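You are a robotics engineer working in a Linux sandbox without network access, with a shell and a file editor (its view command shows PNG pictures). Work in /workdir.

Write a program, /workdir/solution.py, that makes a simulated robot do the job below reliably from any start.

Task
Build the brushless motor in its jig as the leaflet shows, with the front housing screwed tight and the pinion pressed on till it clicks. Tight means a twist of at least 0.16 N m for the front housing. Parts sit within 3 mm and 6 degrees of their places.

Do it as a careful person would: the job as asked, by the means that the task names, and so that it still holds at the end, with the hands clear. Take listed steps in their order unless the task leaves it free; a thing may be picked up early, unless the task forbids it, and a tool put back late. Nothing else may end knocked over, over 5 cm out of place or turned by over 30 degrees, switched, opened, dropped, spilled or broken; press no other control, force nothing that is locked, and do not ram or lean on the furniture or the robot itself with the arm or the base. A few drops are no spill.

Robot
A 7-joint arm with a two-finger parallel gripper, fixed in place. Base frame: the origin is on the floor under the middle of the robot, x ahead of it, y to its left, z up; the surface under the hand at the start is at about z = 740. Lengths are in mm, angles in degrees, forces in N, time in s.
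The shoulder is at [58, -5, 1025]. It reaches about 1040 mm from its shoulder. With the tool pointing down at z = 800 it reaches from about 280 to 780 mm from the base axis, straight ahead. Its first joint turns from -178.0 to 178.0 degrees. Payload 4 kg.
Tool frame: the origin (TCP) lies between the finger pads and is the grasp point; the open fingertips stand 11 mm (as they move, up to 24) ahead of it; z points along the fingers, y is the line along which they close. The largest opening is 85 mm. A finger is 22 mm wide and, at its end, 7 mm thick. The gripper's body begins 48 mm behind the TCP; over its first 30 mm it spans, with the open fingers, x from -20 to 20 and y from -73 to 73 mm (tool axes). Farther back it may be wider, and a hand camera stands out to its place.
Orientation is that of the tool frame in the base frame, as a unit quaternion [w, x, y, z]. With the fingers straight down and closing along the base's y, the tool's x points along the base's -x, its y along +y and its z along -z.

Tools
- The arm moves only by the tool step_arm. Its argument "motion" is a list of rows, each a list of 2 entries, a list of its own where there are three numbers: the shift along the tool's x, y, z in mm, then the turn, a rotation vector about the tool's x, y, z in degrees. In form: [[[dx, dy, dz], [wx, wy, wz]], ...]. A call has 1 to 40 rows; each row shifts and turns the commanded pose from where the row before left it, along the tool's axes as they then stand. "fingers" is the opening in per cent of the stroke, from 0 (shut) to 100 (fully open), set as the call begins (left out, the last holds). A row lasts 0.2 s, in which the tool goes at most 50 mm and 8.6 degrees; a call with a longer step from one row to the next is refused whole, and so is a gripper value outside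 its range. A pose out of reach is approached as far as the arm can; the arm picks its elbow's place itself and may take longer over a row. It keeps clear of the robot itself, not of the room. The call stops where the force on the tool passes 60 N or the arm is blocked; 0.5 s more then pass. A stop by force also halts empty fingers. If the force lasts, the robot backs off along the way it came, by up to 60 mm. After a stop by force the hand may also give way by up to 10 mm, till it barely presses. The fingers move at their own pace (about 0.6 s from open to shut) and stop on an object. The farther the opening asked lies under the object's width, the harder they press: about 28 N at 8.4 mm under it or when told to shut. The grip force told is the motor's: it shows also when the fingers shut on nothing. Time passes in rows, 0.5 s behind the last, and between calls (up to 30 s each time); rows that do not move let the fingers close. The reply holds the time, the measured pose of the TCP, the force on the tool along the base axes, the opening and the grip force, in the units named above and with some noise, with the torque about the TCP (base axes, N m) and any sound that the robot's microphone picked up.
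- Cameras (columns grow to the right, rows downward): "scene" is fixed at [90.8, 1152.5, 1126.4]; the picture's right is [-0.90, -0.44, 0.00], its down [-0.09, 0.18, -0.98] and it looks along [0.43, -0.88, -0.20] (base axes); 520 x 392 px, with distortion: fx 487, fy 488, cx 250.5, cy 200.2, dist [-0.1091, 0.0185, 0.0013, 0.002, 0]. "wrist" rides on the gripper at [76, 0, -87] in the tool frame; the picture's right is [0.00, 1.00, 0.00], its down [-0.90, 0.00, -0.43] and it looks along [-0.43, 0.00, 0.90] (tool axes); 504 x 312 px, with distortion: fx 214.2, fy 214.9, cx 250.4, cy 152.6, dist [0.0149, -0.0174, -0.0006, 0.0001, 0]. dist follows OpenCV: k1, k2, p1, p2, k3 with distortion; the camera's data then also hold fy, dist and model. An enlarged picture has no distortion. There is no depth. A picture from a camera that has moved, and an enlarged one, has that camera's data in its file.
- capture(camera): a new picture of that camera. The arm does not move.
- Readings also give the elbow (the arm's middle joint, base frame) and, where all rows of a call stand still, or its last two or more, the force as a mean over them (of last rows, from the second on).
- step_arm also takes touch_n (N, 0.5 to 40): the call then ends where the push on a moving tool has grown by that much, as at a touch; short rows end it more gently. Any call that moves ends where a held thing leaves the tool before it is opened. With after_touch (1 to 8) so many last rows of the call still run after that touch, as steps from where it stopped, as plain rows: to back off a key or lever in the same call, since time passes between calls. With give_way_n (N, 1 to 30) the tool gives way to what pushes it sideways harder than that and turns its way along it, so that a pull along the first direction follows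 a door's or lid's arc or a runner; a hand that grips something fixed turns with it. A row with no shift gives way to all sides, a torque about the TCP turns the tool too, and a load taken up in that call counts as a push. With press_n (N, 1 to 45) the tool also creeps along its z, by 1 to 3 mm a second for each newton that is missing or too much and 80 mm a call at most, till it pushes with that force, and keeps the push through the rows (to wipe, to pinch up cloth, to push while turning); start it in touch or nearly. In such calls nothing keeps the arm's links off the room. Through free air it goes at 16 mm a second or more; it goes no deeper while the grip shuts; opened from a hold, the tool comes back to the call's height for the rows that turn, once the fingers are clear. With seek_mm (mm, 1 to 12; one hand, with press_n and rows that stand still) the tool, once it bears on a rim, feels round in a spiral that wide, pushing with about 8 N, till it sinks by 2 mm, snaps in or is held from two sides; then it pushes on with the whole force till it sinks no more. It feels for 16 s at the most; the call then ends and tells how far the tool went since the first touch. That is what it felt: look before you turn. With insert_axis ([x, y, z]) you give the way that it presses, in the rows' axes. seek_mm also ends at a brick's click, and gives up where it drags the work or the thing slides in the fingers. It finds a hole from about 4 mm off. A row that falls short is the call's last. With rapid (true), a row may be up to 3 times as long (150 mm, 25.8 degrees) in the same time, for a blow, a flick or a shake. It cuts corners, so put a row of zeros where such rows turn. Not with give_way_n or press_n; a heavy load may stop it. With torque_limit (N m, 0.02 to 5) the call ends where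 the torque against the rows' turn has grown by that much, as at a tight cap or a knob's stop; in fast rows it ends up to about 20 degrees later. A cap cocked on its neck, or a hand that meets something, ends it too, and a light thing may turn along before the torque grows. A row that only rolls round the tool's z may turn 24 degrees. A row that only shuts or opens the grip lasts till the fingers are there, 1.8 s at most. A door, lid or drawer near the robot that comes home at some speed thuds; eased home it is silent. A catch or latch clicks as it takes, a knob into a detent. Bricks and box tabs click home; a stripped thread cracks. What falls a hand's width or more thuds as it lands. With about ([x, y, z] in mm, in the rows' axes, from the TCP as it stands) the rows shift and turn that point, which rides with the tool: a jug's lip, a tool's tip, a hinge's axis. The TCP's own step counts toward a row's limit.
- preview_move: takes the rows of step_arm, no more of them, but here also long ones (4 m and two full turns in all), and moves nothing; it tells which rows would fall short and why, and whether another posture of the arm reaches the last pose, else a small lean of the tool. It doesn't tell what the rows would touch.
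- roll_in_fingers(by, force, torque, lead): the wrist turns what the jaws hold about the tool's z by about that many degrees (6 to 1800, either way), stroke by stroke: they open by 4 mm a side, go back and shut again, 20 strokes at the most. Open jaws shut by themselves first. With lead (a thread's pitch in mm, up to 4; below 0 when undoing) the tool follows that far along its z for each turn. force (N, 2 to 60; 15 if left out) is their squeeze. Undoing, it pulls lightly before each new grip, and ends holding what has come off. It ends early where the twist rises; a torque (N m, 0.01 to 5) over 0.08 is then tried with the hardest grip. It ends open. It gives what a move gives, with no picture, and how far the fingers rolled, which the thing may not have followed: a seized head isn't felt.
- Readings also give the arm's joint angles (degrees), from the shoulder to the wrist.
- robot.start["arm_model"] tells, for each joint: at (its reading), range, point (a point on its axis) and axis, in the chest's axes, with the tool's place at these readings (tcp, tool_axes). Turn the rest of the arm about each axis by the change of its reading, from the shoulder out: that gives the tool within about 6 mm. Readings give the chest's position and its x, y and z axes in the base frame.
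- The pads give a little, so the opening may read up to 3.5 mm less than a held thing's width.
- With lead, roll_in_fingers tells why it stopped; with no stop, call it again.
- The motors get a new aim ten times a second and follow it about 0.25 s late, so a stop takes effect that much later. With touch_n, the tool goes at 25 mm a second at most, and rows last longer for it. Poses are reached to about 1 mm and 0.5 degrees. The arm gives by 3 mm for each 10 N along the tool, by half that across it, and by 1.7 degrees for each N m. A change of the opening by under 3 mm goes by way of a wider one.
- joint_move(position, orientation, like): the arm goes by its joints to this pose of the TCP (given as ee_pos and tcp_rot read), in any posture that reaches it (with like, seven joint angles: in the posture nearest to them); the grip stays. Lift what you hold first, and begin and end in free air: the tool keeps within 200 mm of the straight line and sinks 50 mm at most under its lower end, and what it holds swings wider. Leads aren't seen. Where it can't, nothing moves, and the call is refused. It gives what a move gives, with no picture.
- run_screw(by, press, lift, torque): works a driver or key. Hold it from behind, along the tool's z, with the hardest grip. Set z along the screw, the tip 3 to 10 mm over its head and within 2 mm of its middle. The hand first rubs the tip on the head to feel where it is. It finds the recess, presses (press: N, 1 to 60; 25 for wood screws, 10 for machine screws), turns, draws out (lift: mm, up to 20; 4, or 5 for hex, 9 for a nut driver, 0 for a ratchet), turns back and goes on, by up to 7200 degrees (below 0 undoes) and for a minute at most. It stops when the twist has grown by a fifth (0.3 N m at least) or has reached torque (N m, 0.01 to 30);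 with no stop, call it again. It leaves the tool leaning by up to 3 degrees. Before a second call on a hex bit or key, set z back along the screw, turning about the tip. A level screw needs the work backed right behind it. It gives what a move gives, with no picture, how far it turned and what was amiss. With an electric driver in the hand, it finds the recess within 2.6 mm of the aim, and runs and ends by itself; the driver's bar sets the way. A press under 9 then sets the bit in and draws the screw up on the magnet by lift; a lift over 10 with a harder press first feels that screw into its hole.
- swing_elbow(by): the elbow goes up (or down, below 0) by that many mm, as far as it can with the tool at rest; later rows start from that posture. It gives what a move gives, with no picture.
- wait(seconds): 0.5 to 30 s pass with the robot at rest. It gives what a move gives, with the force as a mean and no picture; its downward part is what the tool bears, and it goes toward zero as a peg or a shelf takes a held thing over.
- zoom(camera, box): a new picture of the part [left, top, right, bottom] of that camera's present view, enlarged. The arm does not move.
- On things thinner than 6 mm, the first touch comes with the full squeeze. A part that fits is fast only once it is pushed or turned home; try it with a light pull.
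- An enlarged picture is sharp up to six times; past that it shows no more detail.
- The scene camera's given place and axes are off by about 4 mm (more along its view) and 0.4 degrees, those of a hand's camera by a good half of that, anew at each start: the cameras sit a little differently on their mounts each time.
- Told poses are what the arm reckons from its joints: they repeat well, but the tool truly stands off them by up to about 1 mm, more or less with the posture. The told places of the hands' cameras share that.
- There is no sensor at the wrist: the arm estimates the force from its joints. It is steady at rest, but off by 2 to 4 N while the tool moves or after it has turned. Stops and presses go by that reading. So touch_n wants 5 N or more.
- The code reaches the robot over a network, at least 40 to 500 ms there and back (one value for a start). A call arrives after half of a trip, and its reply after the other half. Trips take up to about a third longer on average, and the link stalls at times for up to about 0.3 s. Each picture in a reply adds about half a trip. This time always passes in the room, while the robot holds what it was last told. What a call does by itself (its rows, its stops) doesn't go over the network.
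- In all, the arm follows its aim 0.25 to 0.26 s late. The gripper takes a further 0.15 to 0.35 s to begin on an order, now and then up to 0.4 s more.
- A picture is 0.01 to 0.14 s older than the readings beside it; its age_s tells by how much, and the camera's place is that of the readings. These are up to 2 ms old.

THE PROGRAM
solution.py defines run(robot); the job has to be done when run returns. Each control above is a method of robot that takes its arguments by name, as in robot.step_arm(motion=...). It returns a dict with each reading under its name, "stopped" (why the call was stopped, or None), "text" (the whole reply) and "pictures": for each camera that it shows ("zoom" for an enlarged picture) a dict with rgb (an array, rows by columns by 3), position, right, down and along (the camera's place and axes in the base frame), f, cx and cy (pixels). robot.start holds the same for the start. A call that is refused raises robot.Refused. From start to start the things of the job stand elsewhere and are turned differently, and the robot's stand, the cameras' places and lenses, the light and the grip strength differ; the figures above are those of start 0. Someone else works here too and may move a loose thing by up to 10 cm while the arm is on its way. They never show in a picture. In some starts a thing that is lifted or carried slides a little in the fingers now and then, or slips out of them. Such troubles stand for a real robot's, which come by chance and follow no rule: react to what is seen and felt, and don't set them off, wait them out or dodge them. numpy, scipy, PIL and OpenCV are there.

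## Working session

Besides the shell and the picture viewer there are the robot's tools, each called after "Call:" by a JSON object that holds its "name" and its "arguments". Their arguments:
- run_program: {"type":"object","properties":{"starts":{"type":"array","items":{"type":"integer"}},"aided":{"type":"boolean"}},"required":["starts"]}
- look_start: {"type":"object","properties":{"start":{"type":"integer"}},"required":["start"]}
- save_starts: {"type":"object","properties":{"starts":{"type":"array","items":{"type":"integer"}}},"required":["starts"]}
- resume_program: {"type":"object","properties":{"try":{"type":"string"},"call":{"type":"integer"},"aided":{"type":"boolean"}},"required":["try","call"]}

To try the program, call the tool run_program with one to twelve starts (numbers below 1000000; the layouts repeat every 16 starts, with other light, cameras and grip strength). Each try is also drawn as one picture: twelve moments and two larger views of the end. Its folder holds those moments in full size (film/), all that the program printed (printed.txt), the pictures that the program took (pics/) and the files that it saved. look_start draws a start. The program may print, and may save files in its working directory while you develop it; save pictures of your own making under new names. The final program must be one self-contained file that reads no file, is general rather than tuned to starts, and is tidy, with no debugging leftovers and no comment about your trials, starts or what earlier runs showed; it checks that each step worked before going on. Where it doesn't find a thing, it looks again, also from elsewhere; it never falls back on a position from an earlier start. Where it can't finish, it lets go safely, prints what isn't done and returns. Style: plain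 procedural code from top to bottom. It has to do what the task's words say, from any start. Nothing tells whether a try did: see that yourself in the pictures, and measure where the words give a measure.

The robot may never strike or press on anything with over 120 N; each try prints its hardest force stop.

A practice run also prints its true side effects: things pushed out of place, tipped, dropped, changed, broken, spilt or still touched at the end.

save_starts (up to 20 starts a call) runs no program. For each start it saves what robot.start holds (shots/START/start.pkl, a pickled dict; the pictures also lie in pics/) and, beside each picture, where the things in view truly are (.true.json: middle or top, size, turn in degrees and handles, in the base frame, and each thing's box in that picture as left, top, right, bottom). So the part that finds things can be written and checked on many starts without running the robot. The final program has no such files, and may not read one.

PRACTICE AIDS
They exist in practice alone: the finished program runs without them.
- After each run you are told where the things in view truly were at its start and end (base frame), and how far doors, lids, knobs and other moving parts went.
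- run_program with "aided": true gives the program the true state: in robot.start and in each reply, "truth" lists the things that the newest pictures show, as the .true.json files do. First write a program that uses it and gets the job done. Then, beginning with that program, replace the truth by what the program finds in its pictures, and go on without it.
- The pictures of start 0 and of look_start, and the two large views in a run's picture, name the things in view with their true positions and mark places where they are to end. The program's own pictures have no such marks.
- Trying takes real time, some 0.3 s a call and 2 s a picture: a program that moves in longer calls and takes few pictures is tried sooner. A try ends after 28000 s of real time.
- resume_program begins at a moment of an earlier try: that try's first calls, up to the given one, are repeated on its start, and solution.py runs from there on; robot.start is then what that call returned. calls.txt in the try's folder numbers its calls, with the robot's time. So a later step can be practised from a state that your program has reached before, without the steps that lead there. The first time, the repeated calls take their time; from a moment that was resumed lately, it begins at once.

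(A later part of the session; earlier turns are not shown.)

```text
truly, at the start (base frame, mm): sensor disc middle [440.0, 309.0, 748.0], turned 70.0 degrees; stator middle [426.0, 217.0, 762.0], turned -1.0 degrees; rotor middle [493.0, -239.0, 785.0], turned 44.0 degrees; cooling fan middle [524.0, -189.0, 761.0], turned -89.0 degrees; heat sink middle [698.0, 8.0, 753.0], turned 86.0 degrees; front housing middle [635.0, -86.0, 776.0], turned -177.0 degrees; brass pinion middle [609.0, -196.0, 756.0], turned -89.0 degrees; stator board middle [627.0, 275.0, 744.0], turned -83.0 degrees
truly, at the end (base frame, mm): stator middle [426.0, 217.0, 762.0], turned -1.0 degrees; rotor middle [493.0, -239.0, 785.0], turned 44.0 degrees; cooling fan middle [524.0, -189.0, 761.0], turned -89.0 degrees; heat sink middle [698.0, 8.0, 753.0], turned 86.0 degrees; front housing middle [635.0, -86.0, 776.0], turned -177.0 degrees; brass pinion middle [609.0, -196.0, 756.0], turned -89.0 degrees; rotor board middle [574.0, -149.0, 751.0], turned -89.0 degrees; motor jig middle [595.0, 70.0, 765.0], turned -90.0 degrees
, 54, -1, 88, -89]  []
jm 14.3 [605.7, 164.2, 1039.9] [0.0, 0.803, -0.595, -0.002] F [-0.3, -0.3, 1.6] M [0.18, -0.14, -0.04] w 85.3 0.0 [17, 38, 1, 54, -1, 89, -89]  []
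jm 18.1 [437.2, -427.9, 1040.4] [0.001, -0.354, 0.935, -0.001] F [2.0, 0.8, 1.6] M [0.11, 0.52, -0.04] w 85.3 0.0 [-48, 37, 2, 54, -2, 88, -89]  []
jm 20.5 [540.3, -307.9, 1040.0] [0.0, -0.48, 0.877, -0.001] F [-1.5, -0.3, 1.0] M [0.0, -0.24, -0.05] w 85.3 0.1 [-33, 37, 0, 54, 0, 88, -90]  []
jm 22.2 [606.0, -162.6, 1039.8] [-0.001, -0.596, 0.803, -0.001] F [-0.9, -2.3, 1.5] M [0.3, -0.32, -0.1] w 85.3 0.2 [-16, 37, 0, 54, 0, 88, -90]  []
jm 23.8 [629.4, -5.9, 1040.1] [-0.003, -0.703, 0.711, -0.001] F [-1.2, -2.9, 2.4] M [0.4, -0.47, 0.18] w 85.3 0.0 [-1, 37, 0, 54, 1, 88, -90]  []
jm 25.5 [608.9, 151.8, 1039.8] [-0.001, 0.796, -0.605, 0.0] F [-0.7, -2.5, 2.1] M [0.66, -0.5, 0.05] w 85.3 0.1 [15, 37, -1, 55, 1, 88, -90]  []
jm 27.9 [546.5, 296.5, 1039.8] [0.0, 0.872, -0.489, 0.001] F [-1.9, -0.2, 0.6] M [-0.05, -0.31, -0.13] w 85.3 0.0 [31, 37, 0, 54, 0, 88, -90]  []
jm 29.6 [445.6, 419.7, 1040.3] [0.001, 0.932, -0.361, 0.002] F [0.2, -1.0, 1.9] M [0.27, -0.19, 0.14] w 85.3 0.0 [47, 37, 0, 54, 0, 88, -90]  []
jm 31.2 [314.8, 508.9, 1040.1] [0.001, 0.973, -0.231, 0.003] F [2.2, -0.4, 2.3] M [0.12, 0.14, 0.0] w 85.3 0.2 [63, 37, -1, 54, 1, 88, -90]  []
jm 35.3 [433.4, 316.5, 930.9] [-0.002, 0.904, -0.427, -0.001] F [-1.3, 0.8, 2.6] M [-0.04, -0.3, -0.02] w 85.3 0.0 [40, 30, 1, 88, -1, 62, -90]  []
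jm 39.8 [421.0, 226.1, 930.4] [-0.002, 0.87, -0.493, -0.001] F [-2.3, -0.6, 1.4] M [0.03, -0.45, -0.03] w 85.3 0.0 [32, 23, 0, 100, 0, 57, -91]  []
jm 45.7 [593.6, 80.1, 929.7] [-0.002, 0.753, -0.659, 0.0] F [-3.9, 0.2, 0.2] M [-0.16, -0.5, 0.08] w 85.3 0.0 [9, 36, 2, 77, -1, 67, -90]  []
jm 53.5 [698.1, 18.8, 930.6] [0.0, 0.713, -0.701, 0.0] F [-1.0, -0.6, 1.4] M [0.09, -0.21, -0.01] w 85.3 0.0 [3, 51, 3, 48, -2, 81, -89]  []
jm 58.8 [637.2, -76.1, 929.5] [-0.001, -0.653, 0.757, 0.0] F [0.1, 0.7, 1.6] M [-0.17, 0.03, -0.15] w 85.3 0.0 [-7, 42, 2, 66, -1, 72, -90]  []
jm 64.1 [612.7, -186.7, 929.9] [0.001, -0.575, 0.818, 0.0] F [-1.3, 0.4, 0.3] M [0.02, -0.16, 0.01] w 85.3 0.0 [-18, 42, 2, 66, -1, 72, -90]  []
jm 68.4 [528.2, -179.9, 929.0] [0.001, -0.558, 0.83, 0.0] F [-2.7, 2.1, 1.4] M [-0.33, -0.35, -0.02] w 85.3 0.1 [-21, 32, 0, 85, 0, 63, -91]  []
jm 73.1 [498.5, -230.2, 929.0] [-0.002, -0.51, 0.86, 0.001] F [-0.2, -0.9, 1.1] M [0.03, -0.12, -0.03] w 85.3 0.0 [-26, 31, 2, 87, -1, 62, -90]  []

start 104: the program ran to its end; ended at 87 s after 66 calls; force stops 0; side effects: none; picture: runs/012_start104/film.png
truly, at the start (base frame, mm): sensor disc middle [546.0, 222.0, 748.0], turned -117.0 degrees; stator middle [467.0, 89.0, 762.0], turned 70.0 degrees; rotor middle [774.0, 191.0, 777.0], turned 179.0 degrees; cooling fan middle [601.0, -154.0, 761.0], turned -71.0 degrees; heat sink middle [464.0, 336.0, 753.0], turned -91.0 degrees; front housing middle [664.0, -53.0, 776.0], turned -71.0 degrees; brass pinion middle [684.0, -133.0, 756.0], turned -71.0 degrees; motor jig middle [645.0, 120.0, 765.0], turned -90.0 degrees; rotor board middle [636.0, -100.0, 751.0], turned -71.0 degrees; stator board middle [653.0, 322.0, 744.0],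 turned -84.0 degrees
truly, at the end (base frame, mm): sensor disc middle [546.0, 222.0, 748.0], turned -117.0 degrees; stator middle [467.0, 89.0, 762.0], turned 70.0 degrees; rotor middle [774.0, 191.0, 777.0], turned 179.0 degrees; cooling fan middle [601.0, -154.0, 761.0], turned -71.0 degrees; heat sink middle [464.0, 336.0, 753.0], turned -91.0 degrees; front housing middle [664.0, -53.0, 776.0], turned -71.0 degrees; brass pinion middle [684.0, -133.0, 756.0], turned -71.0 degrees; rotor board middle [636.0, -100.0, 751.0], turned -71.0 degrees; motor jig middle [645.0, 120.0, 765.0], turned -90.0 degrees
jm 12.6 [615.4, 127.7, 1039.9] [0.0, 0.783, -0.622, 0.0] F [-1.1, 1.3, 0.7] M [-0.02, -0.15, 0.42] w 85.0 0.1 [14, 37, 2, 54, -1, 88, -89]  []
jm 16.5 [467.0, -399.0, 1039.6] [0.001, -0.388, 0.922, 0.002] F [-0.5, -1.0, 2.2] M [0.27, 0.0, 0.17] w 85.0 0.0 [-44, 38, 2, 54, -2, 89, -89]  []
jm 18.5 [561.5, -271.0, 1040.0] [-0.002, -0.512, 0.859, -0.003] F [-2.7, -0.1, -0.3] M [0.14, -0.45, 0.25] w 85.0 0.0 [-28, 37, 2, 55, -1, 88, -90]  []
jm 20.6 [616.4, -122.4, 1040.6] [-0.002, -0.627, 0.779, -0.002] F [0.2, -1.3, 0.8] M [0.33, 0.12, 0.29] w 85.0 0.0 [-12, 37, 1, 54, 0, 88, -90]  []
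jm 22.6 [629.2, 35.8, 1039.8] [0.001, 0.729, -0.685, 0.0] F [0.8, -2.0, 2.2] M [0.55, 0.17, 0.3] w 85.0 0.0 [4, 38, 1, 54, -1, 88, -89]  []
jm 24.7 [597.3, 191.5, 1039.9] [-0.001, 0.817, -0.576, 0.002] F [-1.2, -3.0, 2.0] M [0.67, -0.23, 0.3] w 85.0 0.1 [19, 37, -2, 54, 1, 88, -91]  []
jm 26.8 [523.7, 332.0, 1040.3] [-0.001, 0.889, -0.457, 0.0] F [-1.5, -2.4, -0.3] M [0.7, -0.12, 0.46] w 85.0 0.1 [35, 37, -1, 54, 1, 88, -90]  []
jm 28.8 [413.8, 447.0, 1040.0] [0.0, 0.944, -0.329, 0.002] F [-1.1, -0.3, -0.3] M [0.45, -0.14, 0.38] w 85.0 0.1 [52, 37, 0, 54, 0, 88, -90]  []
jm 31.1 [277.4, 527.1, 1040.1] [0.0, 0.981, -0.194, 0.0] F [-1.5, -2.2, 1.1] M [0.61, -0.19, 0.53] w 85.0 0.0 [67, 38, 0, 54, 0, 88, -90]  []
jm 35.1 [457.8, 343.2, 930.1] [-0.001, 0.905, -0.425, -0.001] F [0.2, -2.8, 0.6] M [0.58, 0.0, 0.39] w 85.0 0.1 [41, 35, 1, 80, -1, 65, -90]  []
jm 41.3 [542.6, 230.6, 929.6] [-0.002, 0.84, -0.542, 0.001] F [-1.7, -2.2, 0.7] M [0.52, -0.14, 0.35] w 85.0 0.0 [26, 36, 1, 78, -1, 66, -90]  []
jm 49.7 [723.6, 187.8, 930.2] [0.0, 0.793, -0.609, 0.0] F [-1.7, -1.6, -0.2] M [0.46, -0.28, 0.23] w 85.0 0.0 [16, 64, 2, 22, -2, 95, -90]  []
jm 56.6 [464.6, 98.4, 930.6] [-0.001, 0.78, -0.625, 0.002] F [-0.3, -3.1, -0.7] M [0.65, 0.01, 0.4] w 85.0 0.2 [14, 22, 0, 102, 0, 56, -91]  []
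jm 64.3 [642.7, 130.1, 929.3] [0.002, 0.775, -0.632, 0.0] F [-0.8, -1.0, 1.6] M [0.35, -0.02, 0.37] w 85.0 0.0 [12, 45, 0, 61, 0, 74, -91]  []
jm 70.9 [665.2, -43.6, 930.1] [0.0, -0.676, 0.737, 0.001] F [-1.1, -2.3, -0.3] M [0.46, -0.04, 0.41] w 85.0 0.0 [-4, 46, 0, 58, 0, 76, -91]  []
jm 77.8 [686.0, -123.4, 929.9] [0.0, -0.629, 0.777, 0.001] F [0.8, -3.6, -0.6] M [0.66, 0.16, 0.24] w 85.0 0.0 [-10, 51, 2, 48, -2, 81, -90]  []
jm 83.3 [603.9, -144.6, 930.3] [0.0, -0.605, 0.796, 0.0] F [-0.5, -0.6, 0.7] M [0.21, -0.01, 0.24] w 85.0 0.1 [-16, 40, -1, 71, 1, 70, -91]  []

start 105: the program ran to its end; ended at 83 s after 66 calls; force stops 0; side effects: none; picture: runs/012_start105/film.png
truly, at the start (base frame, mm): sensor disc middle [691.0, 51.0, 748.0], turned -118.0 degrees; stator middle [421.0, 89.0, 762.0], turned -128.0 degrees; rotor middle [648.0, -198.0, 777.0], turned -59.0 degrees; cooling fan middle [545.0, -130.0, 761.0], turned -90.0 degrees; heat sink middle [653.0, 460.0, 753.0], turned -116.0 degrees; front housing middle [637.0, -55.0, 776.0], turned -90.0 degrees; brass pinion middle [643.0, -114.0, 756.0], turned 33.0 degrees; stator board middle [617.0, 342.0, 744.0], turned -99.0 degrees; motor jig middle [595.0, 120.0, 765.0], turned -90.0 degrees
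truly, at the end (base frame, mm): sensor disc middle [691.0, 51.0, 748.0], turned -118.0 degrees; stator middle [421.0, 89.0, 762.0], turned -128.0 degrees; rotor middle [648.0, -198.0, 777.0], turned -59.0 degrees; cooling fan middle [545.0, -130.0, 761.0], turned -90.0 degrees; heat sink middle [653.0, 460.0, 753.0], turned -116.0 degrees; front housing middle [637.0, -55.0, 776.0], turned -90.0 degrees; brass pinion middle [643.0, -114.0, 756.0], turned 33.0 degrees; rotor board middle [595.0, -90.0, 751.0], turned -90.0 degrees; motor jig middle [595.0, 120.0, 765.0], turned -90.0 degrees; motor leaflet middle [846.0, 101.0, 873.0], turned -91.0 degrees
jm 11.8 [440.7, 423.7, 1040.3] [0.0, 0.934, -0.356, 0.0] F [7.7, 3.0, 2.3] M [-0.36, 1.02, 0.08] w 85.0 0.0 [48, 37, 1, 54, -1, 88, -89]  []
jm 16.9 [474.7, -391.7, 1039.9] [0.001, -0.397, 0.918, 0.002] F [4.9, 1.4, 0.6] M [-0.07, 0.88, 0.05] w 85.0 0.0 [-43, 38, 1, 54, -1, 88, -89]  []
jm 18.7 [566.8, -261.5, 1040.2] [-0.002, -0.52, 0.854, 0.0] F [4.3, 0.7, 1.7] M [-0.08, 0.49, -0.05] w 85.0 0.1 [-27, 38, 1, 54, 0, 88, -90]  []
jm 20.4 [618.8, -112.7, 1040.0] [-0.001, -0.633, 0.774, 0.001] F [7.7, 0.9, 1.4] M [-0.01, 1.12, 0.13] w 85.0 0.0 [-12, 38, 0, 54, 0, 89, -90]  []
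jm 22.3 [628.0, 46.4, 1039.7] [0.0, 0.735, -0.678, 0.001] F [8.2, 2.0, 1.4] M [-0.24, 1.2, 0.04] w 85.0 0.1 [5, 37, 0, 55, 0, 88, -90]  []
jm 24.7 [593.9, 200.4, 1040.2] [0.001, 0.823, -0.569, -0.001] F [8.3, 2.6, 3.1] M [-0.36, 1.12, 0.22] w 85.0 0.1 [20, 38, -1, 54, 0, 89, -90]  []
jm 26.5 [517.5, 339.6, 1040.3] [0.001, 0.893, -0.449, 0.002] F [9.2, 1.8, 3.4] M [-0.19, 1.2, 0.12] w 85.0 0.1 [37, 37, 0, 54, 0, 88, -90]  []
jm 28.2 [405.4, 452.9, 1040.2] [0.001, 0.947, -0.322, 0.001] F [10.5, 1.8, 3.5] M [0.12, 1.43, 0.12] w 85.0 0.1 [53, 38, 0, 54, 0, 88, -90]  []
jm 30.0 [267.1, 529.9, 1039.9] [0.0, 0.983, -0.184, 0.0] F [10.1, 3.7, 3.7] M [-0.36, 1.56, 0.14] w 85.0 0.0 [68, 37, 0, 54, 0, 88, -90]  []
jm 35.1 [599.6, 430.8, 930.5] [0.0, 0.898, -0.441, -0.002] F [7.3, 3.1, 3.0] M [-0.42, 1.11, 0.13] w 85.0 0.1 [39, 64, 4, 20, -4, 96, -90]  []
jm 42.4 [418.3, 98.6, 929.3] [0.001, 0.787, -0.617, -0.001] F [7.9, 3.1, 1.1] M [-0.39, 1.24, -0.01] w 85.0 0.1 [16, 17, 0, 110, 0, 53, -91]  []
jm 49.3 [592.3, 129.0, 929.8] [0.001, 0.782, -0.624, -0.001] F [6.1, 2.0, 2.1] M [-0.33, 0.91, 0.08] w 85.0 0.0 [14, 38, 1, 74, -1, 68, -90]  []
jm 55.9 [689.5, 60.6, 929.2] [0.001, 0.735, -0.678, -0.001] F [7.0, 3.1, 3.1] M [-0.45, 1.17, 0.19] w 85.0 0.0 [6, 50, 2, 50, -2, 80, -90]  []
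jm 62.1 [637.7, -43.7, 929.9] [0.002, -0.673, 0.74, -0.001] F [5.8, 1.8, 2.5] M [-0.2, 0.86, 0.21] w 85.0 0.1 [-4, 42, 2, 67, -1, 71, -90]  []
jm 68.7 [645.2, -104.9, 930.5] [0.002, -0.637, 0.771, -0.001] F [6.1, 2.6, 1.1] M [-0.45, 1.01, 0.04] w 85.0 0.0 [-10, 44, 1, 62, -1, 74, -90]  []
jm 74.0 [547.8, -120.5, 929.9] [0.003, -0.61, 0.792, 0.001] F [5.9, 2.8, 1.8] M [-0.38, 1.1, 0.1] w 85.0 0.0 [-13, 32, 2, 85, -2, 63, -90]  []
jm 80.5 [650.8, -188.5, 929.9] [-0.002, -0.584, 0.812, 0.0] F [5.7, 1.6, 1.0] M [-0.29, 0.97, 0.08] w 85.0 0.0 [-17, 48, 2, 54, -1, 78, -90]  []

start 106: the program ran to its end; ended at 77 s after 66 calls; force stops 0; side effects: none; picture: runs/012_start106/film.png
truly, at the start (base frame, mm): sensor disc middle [704.0, 350.0, 753.0], turned -13.0 degrees; stator middle [491.0, 471.0, 762.0], turned 87.0 degrees; rotor middle [730.0, -93.0, 777.0], turned -1.0 degrees; cooling fan middle [543.0, -126.0, 761.0], turned -87.0 degrees; heat sink middle [415.0, 203.0, 753.0], turned -169.0 degrees; front housing middle [632.0, 51.0, 763.0], turned 176.0 degrees; brass pinion middle [628.0, -130.0, 756.0], turned -87.0 degrees; motor jig middle [595.0, 170.0, 765.0], turned -90.0 degrees; stator board middle [599.0, 361.0, 744.0], turned -80.0 degrees; motor leaflet middle [851.0, 180.0, 873.0], turned -93.0 degrees; rotor board middle [591.0, -84.0, 751.0], turned -87.0 degrees
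truly, at the end (base frame, mm): sensor disc middle [704.0, 350.0, 753.0], turned -13.0 degrees; stator middle [491.0, 471.0, 762.0], turned 87.0 degrees; rotor middle [730.0, -93.0, 777.0], turned -1.0 degrees; cooling fan middle [543.0, -126.0, 761.0], turned -87.0 degrees; heat sink middle [415.0, 203.0, 753.0], turned -169.0 degrees; front housing middle [632.0, 51.0, 763.0], turned 176.0 degrees; brass pinion middle [628.0, -130.0, 756.0], turned -87.0 degrees; rotor board middle [591.0, -84.0, 751.0], turned -87.0 degrees; motor jig middle [595.0, 170.0, 765.0], turned -90.0 degrees
jm 12.3 [572.2, 250.1, 1040.5] [0.0, 0.849, -0.528, -0.001] F [-1.6, -2.2, 0.7] M [0.03, -0.01, -0.08] w 85.1 0.0 [26, 37, 1, 54, -1, 88, -89]  []
jm 16.1 [506.4, -354.2, 1040.1] [0.0, -0.434, 0.901, 0.002] F [-0.9, -0.2, -0.5] M [-0.17, 0.22, -0.05] w 85.1 0.0 [-39, 38, -1, 54, 1, 89, -90]  []
jm 18.0 [587.5, -216.5, 1040.3] [0.0, -0.556, 0.831, 0.0] F [-2.8, -1.5, -0.6] M [0.11, -0.25, -0.03] w 85.1 0.0 [-22, 38, 1, 54, -1, 88, -90]  []
jm 19.8 [626.3, -62.9, 1040.1] [-0.001, -0.668, 0.744, -0.001] F [-0.8, -1.5, -0.9] M [0.12, -0.05, -0.09] w 85.1 0.0 [-7, 38, -2, 54, 1, 88, -90]  []
jm 22.2 [622.2, 94.8, 1040.4] [0.0, 0.764, -0.645, 0.0] F [-1.2, -1.8, 0.5] M [-0.05, 0.0, -0.13] w 85.1 0.0 [9, 38, -1, 54, 1, 88, -90]  []
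jm 23.8 [574.0, 245.8, 1040.2] [0.002, 0.846, -0.534, 0.002] F [-1.2, -3.0, -1.0] M [0.23, 0.09, -0.23] w 85.1 0.0 [26, 37, 1, 54, 0, 88, -90]  []
jm 25.5 [486.1, 378.2, 1040.4] [0.001, 0.912, -0.41, 0.0] F [-1.3, -2.8, -0.1] M [0.13, 0.16, -0.19] w 85.1 0.0 [42, 37, 0, 54, 0, 88, -90]  []
jm 27.3 [365.2, 480.9, 1040.0] [-0.002, 0.96, -0.281, 0.0] F [0.5, -2.6, 0.1] M [0.23, 0.31, 0.13] w 85.1 0.1 [58, 37, 0, 55, 0, 88, -90]  []
jm 29.7 [220.5, 547.1, 1040.3] [-0.002, 0.99, -0.142, 0.0] F [0.3, -1.4, -0.1] M [0.1, 0.25, -0.15] w 85.1 0.2 [73, 37, 0, 55, 0, 88, -90]  []
jm 33.0 [483.4, 478.0, 929.2] [-0.001, 0.932, -0.363, 0.0] F [-1.7, -1.5, -0.3] M [0.07, -0.11, -0.07] w 85.1 0.1 [49, 51, 1, 48, -1, 81, -90]  []
jm 38.6 [410.0, 211.8, 930.5] [0.0, 0.865, -0.501, -0.002] F [-1.3, -2.1, -2.0] M [0.12, 0.13, -0.06] w 85.1 0.0 [32, 21, 2, 104, -1, 56, -90]  []
jm 46.9 [662.0, 338.0, 930.5] [0.001, 0.859, -0.513, 0.0] F [-1.6, -0.6, 0.9] M [0.0, -0.01, -0.04] w 85.1 0.1 [30, 64, 3, 21, -2, 96, -90]  []
jm 51.4 [591.4, 179.4, 929.8] [-0.001, 0.807, -0.591, -0.001] F [-2.2, -0.4, 1.2] M [-0.21, -0.14, -0.08] w 85.1 0.1 [18, 39, 0, 71, 0, 69, -91]  []
jm 56.7 [630.7, 60.4, 929.4] [-0.001, 0.739, -0.674, 0.001] F [-2.1, 1.2, -0.4] M [-0.44, -0.08, 0.02] w 85.1 0.0 [7, 41, 1, 68, -1, 71, -90]  []
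jm 64.2 [731.6, -83.3, 929.5] [-0.001, -0.659, 0.752, 0.003] F [-2.1, -1.3, 0.7] M [-0.04, 0.0, 0.0] w 85.1 0.1 [-7, 60, 2, 30, -2, 91, -90]  []
jm 69.4 [630.1, -120.2, 929.9] [-0.001, -0.624, 0.782, 0.0] F [-0.2, -0.6, -0.7] M [-0.02, 0.15, -0.11] w 85.1 0.1 [-11, 42, 2, 66, -2, 72, -90]  []
jm 74.4 [546.2, -116.7, 930.2] [-0.001, -0.612, 0.791, 0.0] F [-0.5, -0.7, -1.1] M [-0.07, 0.02, -0.1] w 85.1 0.0 [-12, 32, 2, 86, -1, 63, -90]  []

start 107: the program ran to its end; ended at 75 s after 68 calls; force stops 0; side effects: none; picture: runs/012_start107/film.png
truly, at the start (base frame, mm): sensor disc middle [601.0, 220.0, 756.0], turned 113.0 degrees; stator middle [743.0, 38.0, 762.0], turned 22.0 degrees; rotor middle [541.0, -287.0, 777.0], turned 103.0 degrees; cooling fan middle [595.0, -230.0, 761.0], turned -90.0 degrees; heat sink middle [621.0, 142.0, 761.0], turned -70.0 degrees; front housing middle [699.0, -133.0, 776.0], turned -154.0 degrees; brass pinion middle [680.0, -238.0, 756.0], turned -90.0 degrees; rotor board middle [645.0, -190.0, 751.0], turned -90.0 degrees
truly, at the end (base frame, mm): sensor disc middle [601.0, 220.0, 756.0], turned 113.0 degrees; stator middle [743.0, 38.0, 762.0], turned 22.0 degrees; rotor middle [541.0, -287.0, 777.0], turned 103.0 degrees; cooling fan middle [595.0, -230.0, 761.0], turned -90.0 degrees; heat sink middle [621.0, 142.0, 761.0], turned -70.0 degrees; front housing middle [699.0, -133.0, 776.0], turned -154.0 degrees; brass pinion middle [680.0, -238.0, 756.0], turned -90.0 degrees; rotor board middle [645.0, -190.0, 751.0], turned -90.0 degrees; motor jig middle [645.0, 20.0, 765.0], turned -90.0 degrees
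w 85.1 0.1 [-42, 38, 0, 54, 0, 88, -90]  []
jm 5.7 [613.2, -137.9, 1039.5] [-0.002, -0.615, 0.789, 0.0] F [-0.5, 0.9, -1.7] M [-0.16, 0.2, 0.09] w 85.1 0.0 [-14, 38, 0, 54, 0, 89, -90]  []
jm 8.6 [394.4, -461.7, 1039.4] [0.002, -0.309, 0.951, 0.0] F [2.2, 1.1, 0.7] M [-0.1, 0.54, 0.11] w 85.1 0.0 [-54, 37, 0, 54, 0, 88, -90]  []
jm 10.5 [509.0, -351.2, 1039.7] [-0.002, -0.438, 0.899, -0.001] F [-0.2, 0.1, -0.8] M [-0.05, 0.11, 0.03] w 85.1 0.0 [-37, 37, 2, 54, -1, 88, -90]  []
jm 12.4 [588.0, -213.8, 1040.0] [-0.001, -0.558, 0.83, 0.0] F [-0.4, -0.4, -0.8] M [-0.11, 0.11, 0.26] w 85.1 0.1 [-23, 38, -2, 54, 1, 88, -91]  []
jm 14.3 [627.2, -59.7, 1040.2] [0.0, -0.668, 0.744, 0.0] F [-0.4, 0.2, -2.4] M [-0.16, 0.15, 0.07] w 85.1 0.0 [-6, 38, 1, 54, -1, 88, -90]  []
jm 16.0 [621.2, 98.7, 1039.9] [0.0, 0.765, -0.644, -0.001] F [1.0, -0.8, -2.6] M [0.09, 0.32, 0.07] w 85.1 0.1 [9, 38, -2, 54, 1, 88, -91]  []
jm 17.9 [571.6, 250.5, 1040.3] [0.002, 0.848, -0.529, -0.001] F [0.3, 0.0, -1.9] M [-0.03, 0.27, 0.07] w 85.1 0.1 [26, 38, 0, 54, 0, 89, -90]  []
jm 19.8 [483.5, 381.5, 1040.2] [0.001, 0.914, -0.407, 0.0] F [-0.3, 0.2, -3.2] M [-0.09, 0.29, 0.08] w 85.1 0.1 [42, 38, -1, 54, 0, 88, -90]  []
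jm 22.3 [363.1, 482.2, 1039.7] [0.0, 0.961, -0.276, 0.001] F [2.4, -1.6, -4.7] M [0.09, 0.68, 0.13] w 85.1 0.1 [58, 37, 0, 54, 0, 88, -90]  []
jm 27.1 [597.8, 229.6, 930.2] [-0.001, 0.831, -0.556, 0.001] F [0.6, 1.1, -1.8] M [-0.41, 0.45, 0.09] w 85.1 0.0 [23, 42, 1, 65, 0, 72, -90]  []
jm 32.9 [618.9, 151.5, 929.9] [-0.002, 0.79, -0.613, -0.002] F [-1.4, 1.4, -3.2] M [-0.4, 0.25, 0.23] w 85.1 0.1 [16, 42, 2, 66, -2, 72, -90]  []
jm 40.3 [742.1, 48.0, 930.2] [0.0, 0.728, -0.686, 0.0] F [1.3, 0.8, -1.3] M [-0.2, 0.48, 0.17] w 85.1 0.0 [5, 62, 3, 26, -3, 93, -90]  []
jm 46.4 [644.6, 30.1, 929.5] [0.0, 0.719, -0.695, 0.0] F [-1.3, 1.7, -2.0] M [-0.23, 0.12, 0.02] w 85.1 0.1 [3, 43, 1, 65, -1, 72, -90]  []
jm 53.0 [701.3, -123.8, 929.8] [0.001, -0.63, 0.777, 0.002] F [0.1, 2.5, -0.7] M [-0.44, 0.26, 0.23] w 85.1 0.0 [-11, 54, 2, 42, -2, 84, -90]  []
jm 59.4 [683.7, -229.0, 929.8] [0.0, -0.566, 0.825, 0.002] F [2.0, 1.7, -2.2] M [-0.14, 0.61, 0.32] w 85.1 0.1 [-20, 57, 0, 36, 0, 87, -91]  []
jm 64.2 [598.8, -220.8, 930.3] [0.0, -0.55, 0.835, 0.001] F [-0.7, 2.3, -1.7] M [-0.37, 0.38, 0.16] w 85.1 0.1 [-23, 42, 0, 65, 0, 72, -91]  []
jm 71.9 [546.3, -278.4, 930.9] [-0.002, -0.494, 0.87, 0.001] F [-0.5, 0.1, -3.2] M [0.01, 0.26, 0.03] w 85.1 0.0 [-29, 39, 2, 71, -1, 70, -90]  []

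start 108: the program ran to its end; ended at 90 s after 66 calls; force stops 0; side effects: none; picture: runs/012_start108/film.png
truly, at the start (base frame, mm): sensor disc middle [550.0, 366.0, 756.0], turned 97.0 degrees; stator middle [697.0, 143.0, 762.0], turned 179.0 degrees; rotor middle [589.0, -178.0, 777.0], turned -131.0 degrees; cooling fan middle [516.0, -57.0, 761.0], turned -99.0 degrees; heat sink middle [707.0, 476.0, 759.0], turned 43.0 degrees; front housing middle [614.0, -26.0, 776.0], turned -24.0 degrees; brass pinion middle [599.0, -78.0, 756.0], turned -99.0 degrees; rotor board middle [572.0, -25.0, 751.0], turned -99.0 degrees; motor jig middle [595.0, 170.0, 765.0], turned -90.0 degrees
truly, at the end (base frame, mm): sensor disc middle [550.0, 366.0, 756.0], turned 97.0 degrees; stator middle [697.0, 143.0, 762.0], turned 179.0 degrees; rotor middle [589.0, -178.0, 777.0], turned -131.0 degrees; cooling fan middle [516.0, -57.0, 761.0], turned -99.0 degrees; heat sink middle [707.0, 476.0, 759.0], turned 43.0 degrees; front housing middle [614.0, -26.0, 776.0], turned -24.0 degrees; brass pinion middle [599.0, -78.0, 756.0], turned -99.0 degrees; rotor board middle [572.0, -25.0, 751.0], turned -99.0 degrees; motor jig middle [595.0, 170.0, 765.0], turned -90.0 degrees
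jm 12.6 [622.0, 93.3, 1040.2] [-0.001, 0.764, -0.645, 0.0] F [2.1, 0.7, -1.8] M [0.33, 0.68, 0.18] w 85.3 0.0 [9, 37, 0, 54, 0, 88, -90]  []
jm 16.4 [507.0, -353.9, 1039.9] [0.0, -0.438, 0.899, 0.001] F [1.3, 1.8, -2.0] M [0.01, 0.29, 0.05] w 85.3 0.0 [-39, 38, -1, 54, 0, 88, -90]  []
jm 18.7 [587.3, -216.3, 1039.6] [-0.003, -0.556, 0.831, -0.001] F [2.0, 0.3, -1.9] M [0.04, 0.47, 0.11] w 85.3 0.0 [-22, 37, 1, 54, -1, 88, -90]  []
jm 21.6 [625.9, -64.4, 1039.3] [0.0, -0.667, 0.745, 0.001] F [3.2, 0.9, -1.0] M [0.06, 0.83, 0.1] w 85.3 0.0 [-8, 38, -2, 54, 1, 88, -90]  []
jm 23.8 [621.8, 95.5, 1040.0] [0.003, 0.764, -0.645, 0.002] F [3.1, 1.3, -1.3] M [0.2, 0.64, 0.09] w 85.3 0.0 [9, 38, 0, 54, 1, 88, -90]  []
jm 26.0 [573.6, 245.9, 1040.1] [0.002, 0.847, -0.531, 0.001] F [4.1, 0.8, -1.3] M [0.25, 0.91, 0.09] w 85.3 0.1 [26, 37, 1, 54, 0, 88, -90]  []
jm 28.4 [485.8, 378.1, 1039.4] [0.0, 0.912, -0.411, 0.001] F [4.6, 1.9, -1.4] M [-0.1, 0.97, 0.03] w 85.3 0.1 [42, 37, 0, 55, 0, 88, -90]  []
jm 30.6 [365.0, 480.9, 1040.0] [0.002, 0.961, -0.277, 0.002] F [5.1, 1.3, -1.9] M [0.12, 1.04, 0.05] w 85.3 0.1 [58, 37, 0, 54, 0, 88, -90]  []
jm 33.5 [221.0, 547.2, 1039.9] [0.0, 0.99, -0.144, 0.0] F [5.0, 1.8, -0.7] M [0.11, 1.07, 0.01] w 85.3 0.1 [74, 38, 0, 54, 0, 88, -90]  []
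jm 38.0 [544.4, 373.8, 929.3] [0.001, 0.894, -0.448, -0.002] F [2.9, 1.9, -1.3] M [-0.02, 0.7, 0.22] w 85.3 0.0 [38, 47, 1, 57, -1, 77, -90]  []
jm 46.4 [610.7, 416.8, 929.7] [0.002, 0.892, -0.452, -0.002] F [3.8, 0.8, -1.4] M [0.1, 0.8, 0.07] w 85.3 0.0 [37, 64, 3, 20, -2, 96, -90]  []
jm 52.9 [592.9, 178.8, 929.7] [0.001, 0.806, -0.591, 0.0] F [3.0, 2.4, -1.6] M [-0.18, 0.69, 0.09] w 85.3 0.0 [19, 40, 1, 71, -1, 70, -90]  []
jm 60.6 [695.3, 152.7, 929.6] [0.002, 0.78, -0.625, 0.001] F [2.8, 0.8, -1.5] M [0.16, 0.73, 0.05] w 85.3 0.1 [14, 54, 2, 42, -1, 84, -90]  []
jm 66.9 [614.5, -16.1, 930.1] [-0.001, -0.691, 0.723, 0.001] F [2.0, 3.4, -0.8] M [-0.15, 0.66, 0.07] w 85.3 0.1 [0, 38, 2, 73, -2, 69, -90]  []
jm 72.6 [517.8, -47.0, 930.1] [-0.001, -0.662, 0.75, -0.001] F [2.7, 2.9, -1.9] M [-0.23, 0.58, 0.06] w 85.3 0.0 [-7, 27, -1, 94, 1, 59, -92]  []
jm 79.8 [600.3, -69.0, 929.7] [0.001, -0.655, 0.755, 0.002] F [0.5, 1.2, 0.0] M [-0.17, 0.39, 0.13] w 85.3 0.0 [-6, 37, 2, 75, -2, 68, -90]  []
jm 86.5 [592.5, -168.6, 930.1] [-0.001, -0.584, 0.812, -0.001] F [0.9, 2.8, -0.6] M [-0.13, 0.29, 0.22] w 85.3 0.1 [-17, 39, 1, 72, -1, 69, -90]  []

start 109: the program ran to its end; ended at 86 s after 66 calls; force stops 0; side effects: none; picture: runs/012_start109/film.png
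truly, at the start (base frame, mm): sensor disc middle [505.0, -562.0, 748.0], turned -70.0 degrees; stator middle [408.0, -256.0, 762.0], turned 117.0 degrees; rotor middle [152.0, -527.0, 777.0], turned -100.0 degrees; cooling fan middle [203.0, -650.0, 761.0], turned -131.0 degrees; heat sink middle [638.0, -403.0, 761.0], turned -175.0 degrees; front housing middle [332.0, -618.0, 776.0], turned -6.0 degrees; brass pinion middle [234.0, -716.0, 756.0], turned -90.0 degrees; stator board middle [585.0, -330.0, 744.0], turned -134.0 degrees; motor jig middle [435.0, -477.0, 765.0], turned -135.0 degrees
truly, at the end (base frame, mm): sensor disc middle [505.0, -562.0, 748.0], turned -70.0 degrees; stator middle [408.0, -256.0, 762.0], turned 117.0 degrees; rotor middle [152.0, -527.0, 777.0], turned -100.0 degrees; cooling fan middle [203.0, -650.0, 761.0], turned -131.0 degrees; heat sink middle [638.0, -403.0, 761.0], turned -175.0 degrees; front housing middle [332.0, -618.0, 776.0], turned -6.0 degrees; brass pinion middle [234.0, -716.0, 756.0], turned -90.0 degrees; rotor board middle [267.0, -653.0, 751.0], turned -131.0 degrees; motor jig middle [435.0, -477.0, 765.0], turned -135.0 degrees
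jm 3.5 [595.7, -193.7, 1040.1] [0.0, -0.573, 0.819, -0.001] F [-1.4, -1.8, 1.0] M [0.22, -0.34, -0.11] w 85.1 0.0 [-18, 37, 3, 55, -2, 88, -89]  []
jm 8.6 [-114.8, -542.2, 1039.9] [0.002, 0.153, 0.988, 0.001] F [0.7, 0.4, -0.5] M [-0.15, 0.09, -0.15] w 85.1 0.1 [-107, 37, 3, 54, -2, 88, -88]  []
jm 11.3 [40.9, -569.8, 1040.2] [-0.001, 0.017, 1.0, 0.0] F [0.4, 0.0, 0.0] M [-0.05, 0.01, -0.2] w 85.1 0.2 [-92, 37, 1, 54, -1, 88, -90]  []
jm 13.2 [199.1, -552.1, 1039.8] [-0.001, -0.124, 0.992, 0.001] F [-0.9, -1.5, 0.4] M [0.25, -0.26, -0.06] w 85.1 0.0 [-76, 37, -1, 54, 1, 88, -90]  []
jm 15.2 [346.2, -492.9, 1039.5] [0.001, -0.261, 0.965, 0.001] F [-1.2, -2.5, -0.1] M [0.28, -0.28, -0.12] w 85.1 0.0 [-62, 38, -4, 54, 2, 88, -91]  []
jm 17.3 [470.6, -393.8, 1040.1] [-0.002, -0.392, 0.92, 0.0] F [-3.1, -2.2, 1.3] M [0.18, -0.43, -0.08] w 85.1 0.1 [-44, 37, 0, 54, 0, 88, -90]  []
jm 19.5 [563.6, -265.9, 1039.7] [0.0, -0.516, 0.857, 0.001] F [0.1, -2.1, 1.9] M [0.19, -0.18, -0.11] w 85.1 0.1 [-28, 37, 0, 54, 0, 88, -90]  []
jm 22.2 [618.1, -117.4, 1039.8] [0.0, -0.629, 0.778, -0.001] F [0.9, -2.4, 0.0] M [0.15, -0.15, -0.15] w 85.1 0.1 [-12, 37, 0, 54, 0, 88, -90]  []
jm 24.1 [628.2, 41.4, 1040.0] [0.001, 0.733, -0.681, 0.0] F [0.2, -3.8, 1.2] M [0.46, -0.03, -0.11] w 85.1 0.1 [4, 37, 0, 54, 0, 88, -90]  []
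jm 29.6 [631.7, -386.3, 931.1] [0.0, -0.464, 0.886, 0.001] F [0.4, -3.0, 0.3] M [0.38, 0.0, -0.15] w 85.1 0.1 [-34, 64, 0, 21, 0, 96, -90]  []
jm 37.8 [413.5, -248.1, 929.4] [0.001, -0.452, 0.892, -0.001] F [1.8, -2.1, 2.9] M [0.35, 0.08, -0.21] w 85.1 0.0 [-36, 24, 0, 100, 0, 57, -91]  []
jm 48.0 [496.9, -535.0, 930.0] [-0.001, -0.328, 0.945, 0.0] F [-1.7, -1.4, 0.3] M [0.18, -0.26, -0.13] w 85.1 0.1 [-51, 64, 1, 21, -1, 95, -91]  []
jm 54.9 [442.5, -471.0, 929.9] [-0.001, -0.328, 0.945, 0.0] F [0.3, -1.2, 1.4] M [0.11, -0.1, -0.19] w 85.1 0.1 [-51, 46, -1, 58, 0, 76, -91]  []
jm 62.5 [340.9, -614.3, 929.2] [0.001, -0.205, 0.979, 0.001] F [0.2, -0.4, 1.2] M [0.04, -0.09, -0.05] w 85.1 0.1 [-65, 59, 2, 31, -2, 90, -90]  []
jm 69.4 [232.6, -667.8, 930.1] [0.001, -0.119, 0.993, 0.001] F [-0.6, -0.4, 1.4] M [0.0, -0.11, -0.2] w 85.1 0.1 [-75, 64, 2, 21, -2, 96, -90]  []
jm 75.8 [212.5, -647.3, 929.6] [0.0, -0.111, 0.994, 0.002] F [0.3, -1.8, -0.6] M [0.16, -0.03, -0.05] w 85.1 0.1 [-76, 57, 2, 36, -2, 87, -90]  []
jm 82.9 [162.0, -525.4, 929.9] [0.0, -0.086, 0.996, 0.0] F [-0.3, -1.4, 1.1] M [0.21, -0.12, -0.1] w 85.1 0.1 [-80, 36, -1, 78, 0, 66, -91]  []

start 110: the program ran to its end; ended at 82 s after 66 calls; force stops 0; side effects: none; picture: runs/012_start110/film.png
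truly, at the start (base frame, mm): sensor disc middle [608.0, 423.0, 748.0], turned -152.0 degrees; stator middle [559.0, 77.0, 762.0], turned 144.0 degrees; rotor middle [595.0, -59.0, 785.0], turned 146.0 degrees; cooling fan middle [634.0, -133.0, 761.0], turned -88.0 degrees; heat sink middle [547.0, 296.0, 753.0], turned -94.0 degrees; front housing middle [703.0, -25.0, 776.0], turned -44.0 degrees; brass pinion middle [703.0, -157.0, 756.0], turned -20.0 degrees; stator board middle [729.0, 316.0, 744.0], turned -83.0 degrees; motor jig middle [695.0, 120.0, 765.0], turned -90.0 degrees
truly, at the end (base frame, mm): sensor disc middle [608.0, 423.0, 748.0], turned -152.0 degrees; stator middle [559.0, 77.0, 762.0], turned 144.0 degrees; rotor middle [595.0, -59.0, 785.0], turned 146.0 degrees; cooling fan middle [634.0, -133.0, 761.0], turned -88.0 degrees; heat sink middle [547.0, 296.0, 753.0], turned -94.0 degrees; front housing middle [703.0, -25.0, 776.0], turned -44.0 degrees; brass pinion middle [703.0, -157.0, 756.0], turned -20.0 degrees; rotor board middle [683.0, -92.0, 751.0], turned -88.0 degrees; motor jig middle [695.0, 120.0, 765.0], turned -90.0 degrees
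jm 12.1 [464.6, 400.4, 1039.8] [-0.001, 0.924, -0.383, 0.001] F [1.5, 0.1, 3.6] M [0.23, 0.3, -0.14] w 85.2 0.0 [46, 37, 2, 55, -1, 88, -89]  []
jm 17.1 [460.5, -405.6, 1040.7] [0.001, -0.381, 0.925, 0.0] F [2.3, -0.9, 2.0] M [0.31, 0.43, 0.08] w 85.2 0.1 [-44, 37, 3, 54, -2, 88, -89]  []
jm 19.6 [556.4, -280.0, 1039.4] [0.001, -0.506, 0.863, -0.001] F [0.7, 0.3, 1.5] M [0.08, 0.18, 0.0] w 85.2 0.1 [-30, 37, 0, 55, 0, 88, -90]  []
jm 21.5 [614.5, -131.6, 1040.4] [-0.003, -0.619, 0.785, 0.0] F [1.9, -1.2, 2.3] M [0.32, 0.22, -0.06] w 85.2 0.1 [-13, 38, 1, 54, 0, 89, -90]  []
jm 23.2 [629.2, 26.6, 1039.6] [0.001, 0.724, -0.69, -0.001] F [1.0, 0.5, 3.2] M [0.13, 0.17, -0.08] w 85.2 0.1 [3, 38, 0, 54, 0, 89, -90]  []
jm 25.1 [599.2, 182.3, 1040.0] [0.003, 0.811, -0.584, 0.0] F [2.1, -0.4, 3.5] M [0.37, 0.29, -0.09] w 85.2 0.1 [19, 37, 1, 54, 0, 88, -90]  []
jm 26.9 [528.2, 324.1, 1040.3] [0.002, 0.886, -0.463, -0.001] F [2.4, 0.0, 3.4] M [0.16, 0.42, -0.04] w 85.2 0.0 [35, 38, 0, 54, 0, 89, -90]  []
jm 29.4 [421.2, 441.8, 1040.0] [-0.003, 0.941, -0.338, 0.0] F [2.2, -0.5, 3.2] M [0.25, 0.39, 0.13] w 85.2 0.0 [50, 37, 0, 54, 0, 88, -90]  []
jm 31.9 [285.4, 523.8, 1039.7] [0.001, 0.979, -0.203, 0.001] F [2.8, 1.7, 2.3] M [0.06, 0.47, -0.11] w 85.2 0.0 [67, 38, 0, 54, 0, 88, -90]  []
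jm 37.2 [600.4, 429.6, 929.1] [0.0, 0.899, -0.438, -0.002] F [1.3, 1.4, 5.3] M [-0.06, 0.35, 0.01] w 85.2 0.1 [39, 64, 2, 21, -2, 95, -90]  []
jm 42.1 [541.7, 304.7, 930.2] [0.0, 0.873, -0.489, 0.0] F [1.7, 0.2, 3.0] M [0.22, 0.52, 0.05] w 85.2 0.1 [33, 40, 2, 69, -1, 70, -90]  []
jm 48.5 [693.6, 129.7, 930.4] [-0.002, 0.769, -0.639, -0.001] F [0.1, 0.3, 1.8] M [0.13, 0.14, -0.08] w 85.2 0.1 [12, 53, 2, 45, -2, 82, -90]  []
jm 53.5 [557.8, 87.0, 929.9] [-0.002, 0.76, -0.65, 0.0] F [1.7, 0.2, 0.9] M [0.16, 0.28, -0.06] w 85.2 0.1 [11, 32, 2, 85, -2, 63, -90]  []
jm 60.6 [703.8, -15.2, 929.7] [0.0, -0.695, 0.719, 0.002] F [0.0, -1.0, 1.5] M [0.4, 0.07, 0.01] w 85.2 0.0 [-1, 52, 2, 46, -2, 82, -90]  []
jm 65.4 [596.1, -49.1, 929.9] [0.002, -0.667, 0.745, 0.002] F [3.1, -0.3, 2.9] M [0.28, 0.53, -0.01] w 85.2 0.1 [-4, 36, 2, 77, -2, 67, -90]  []
jm 71.3 [635.9, -123.5, 929.9] [0.001, -0.623, 0.782, 0.002] F [0.8, 1.1, 1.5] M [0.05, 0.29, -0.02] w 85.2 0.1 [-12, 43, 2, 64, -2, 73, -90]  []
jm 78.0 [705.6, -147.3, 929.7] [0.001, -0.616, 0.787, 0.001] F [0.1, -0.4, 2.6] M [0.24, 0.07, 0.1] w 85.2 0.2 [-12, 56, 3, 38, -2, 86, -90]  []

start 111: the program ran to its end; ended at 88 s after 66 calls; force stops 0; side effects: none; picture: runs/012_start111/film.png
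truly, at the start (base frame, mm): sensor disc middle [708.0, 233.0, 756.0], turned 91.0 degrees; stator middle [545.0, 69.0, 762.0], turned -173.0 degrees; rotor middle [608.0, -154.0, 785.0], turned 39.0 degrees; cooling fan middle [589.0, -279.0, 761.0], turned -90.0 degrees; heat sink middle [491.0, 214.0, 753.0], turned -139.0 degrees; front housing middle [672.0, -155.0, 776.0], turned -179.0 degrees; brass pinion middle [670.0, -306.0, 756.0], turned -23.0 degrees; motor jig middle [645.0, -30.0, 765.0], turned -90.0 degrees; stator board middle [661.0, 197.0, 744.0], turned -95.0 degrees
truly, at the end (base frame, mm): sensor disc middle [708.0, 233.0, 756.0], turned 91.0 degrees; stator middle [545.0, 69.0, 762.0], turned -173.0 degrees; rotor middle [608.0, -154.0, 785.0], turned 39.0 degrees; cooling fan middle [589.0, -279.0, 761.0], turned -90.0 degrees; heat sink middle [491.0, 214.0, 753.0], turned -139.0 degrees; front housing middle [672.0, -155.0, 776.0], turned -179.0 degrees; brass pinion middle [670.0, -306.0, 756.0], turned -23.0 degrees; rotor board middle [639.0, -239.0, 751.0], turned -90.0 degrees; motor jig middle [645.0, -30.0, 765.0], turned -90.0 degrees; motor leaflet middle [902.0, -30.0, 873.0], turned -91.0 degrees
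jm 12.6 [629.2, 13.0, 1039.7] [-0.001, 0.715, -0.699, -0.001] F [1.2, -2.4, -2.9] M [0.18, 0.52, 0.21] w 85.1 0.0 [1, 37, 0, 54, 0, 88, -90]  []
jm 16.5 [354.3, -488.0, 1040.2] [0.0, -0.269, 0.963, 0.001] F [0.7, 0.0, -0.9] M [-0.02, 0.18, 0.02] w 85.1 0.0 [-59, 38, 0, 54, 0, 88, -90]  []
jm 18.6 [477.4, -388.5, 1039.7] [0.0, -0.398, 0.917, 0.001] F [-0.7, -2.6, -2.0] M [0.29, 0.03, 0.05] w 85.1 0.1 [-43, 38, -1, 54, 0, 88, -90]  []
jm 21.4 [567.8, -259.1, 1040.4] [-0.002, -0.525, 0.851, -0.001] F [1.8, -0.9, -3.8] M [0.06, 0.49, 0.04] w 85.1 0.0 [-27, 37, 0, 54, 0, 88, -90]  []
jm 23.3 [618.8, -108.4, 1039.4] [-0.001, -0.637, 0.77, 0.0] F [0.8, -1.0, -4.1] M [0.0, 0.26, 0.02] w 85.1 0.1 [-11, 38, 0, 54, 0, 88, -90]  []
jm 25.3 [627.0, 50.0, 1039.6] [0.0, 0.737, -0.676, -0.001] F [-0.3, -1.2, 0.3] M [0.08, 0.18, 0.04] w 85.1 0.0 [5, 37, 0, 54, 0, 88, -90]  []
jm 27.5 [590.9, 203.9, 1039.5] [0.0, 0.824, -0.567, 0.001] F [0.9, -1.4, -3.3] M [0.09, 0.35, 0.2] w 85.1 0.1 [21, 37, 1, 55, 0, 88, -90]  []
jm 30.2 [515.4, 342.3, 1040.0] [0.002, 0.894, -0.448, -0.001] F [0.3, -0.5, -2.5] M [-0.17, 0.33, 0.11] w 85.1 0.2 [37, 38, 0, 54, 0, 89, -90]  []
jm 32.1 [402.3, 455.2, 1039.7] [0.002, 0.948, -0.317, -0.001] F [1.3, 0.1, -3.2] M [-0.08, 0.33, 0.21] w 85.1 0.1 [53, 38, 0, 54, 0, 88, -90]  []
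jm 36.5 [487.0, 222.4, 930.1] [-0.002, 0.85, -0.527, 0.001] F [2.7, -0.5, -2.4] M [-0.15, 0.61, 0.21] w 85.1 0.1 [27, 29, 0, 90, 0, 61, -91]  []
jm 45.1 [704.8, 243.0, 930.4] [0.001, 0.82, -0.573, -0.001] F [-0.4, 1.5, -3.4] M [-0.34, 0.16, 0.09] w 85.1 0.0 [21, 63, 3, 22, -3, 95, -90]  []
jm 51.3 [543.1, 78.6, 930.7] [-0.002, 0.756, -0.655, 0.0] F [2.3, -1.0, -4.4] M [0.06, 0.53, 0.18] w 85.1 0.0 [10, 30, 2, 88, -1, 62, -90]  []
jm 57.9 [645.9, -19.7, 929.9] [-0.001, -0.689, 0.725, 0.001] F [-0.3, 2.3, -0.8] M [-0.43, 0.37, 0.15] w 85.1 0.1 [-1, 43, 2, 64, -1, 73, -90]  []
jm 64.9 [674.2, -144.9, 930.2] [-0.001, -0.615, 0.789, -0.001] F [0.8, -0.5, -2.0] M [-0.05, 0.39, 0.09] w 85.1 0.1 [-13, 50, 2, 50, -1, 80, -90]  []
jm 70.5 [611.1, -144.5, 929.6] [0.0, -0.604, 0.797, 0.0] F [0.7, 1.6, -2.5] M [-0.41, 0.25, 0.09] w 85.1 0.1 [-16, 41, -1, 69, 1, 70, -91]  []
jm 79.2 [674.5, -296.7, 930.6] [0.001, -0.526, 0.85, 0.002] F [-0.3, 0.4, -1.7] M [-0.11, 0.16, 0.17] w 85.1 0.0 [-26, 61, 1, 27, -1, 92, -90]  []
jm 85.2 [593.4, -270.0, 929.1] [-0.001, -0.517, 0.856, 0.0] F [0.5, -0.5, -0.6] M [0.0, 0.27, 0.09] w 85.1 0.1 [-26, 44, 2, 61, -2, 74, -90]  []
```

```bash
ls /workdir/runs
```

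```text
002_start1
003_start1
005_start1
006_start1
007_start1
008_start1
009_start1
010_start1
011_start1
012_start100
012_start101
012_start102
012_start103
012_start104
012_start105
012_start106
012_start107
012_start108
012_start109
012_start110
012_start111
```

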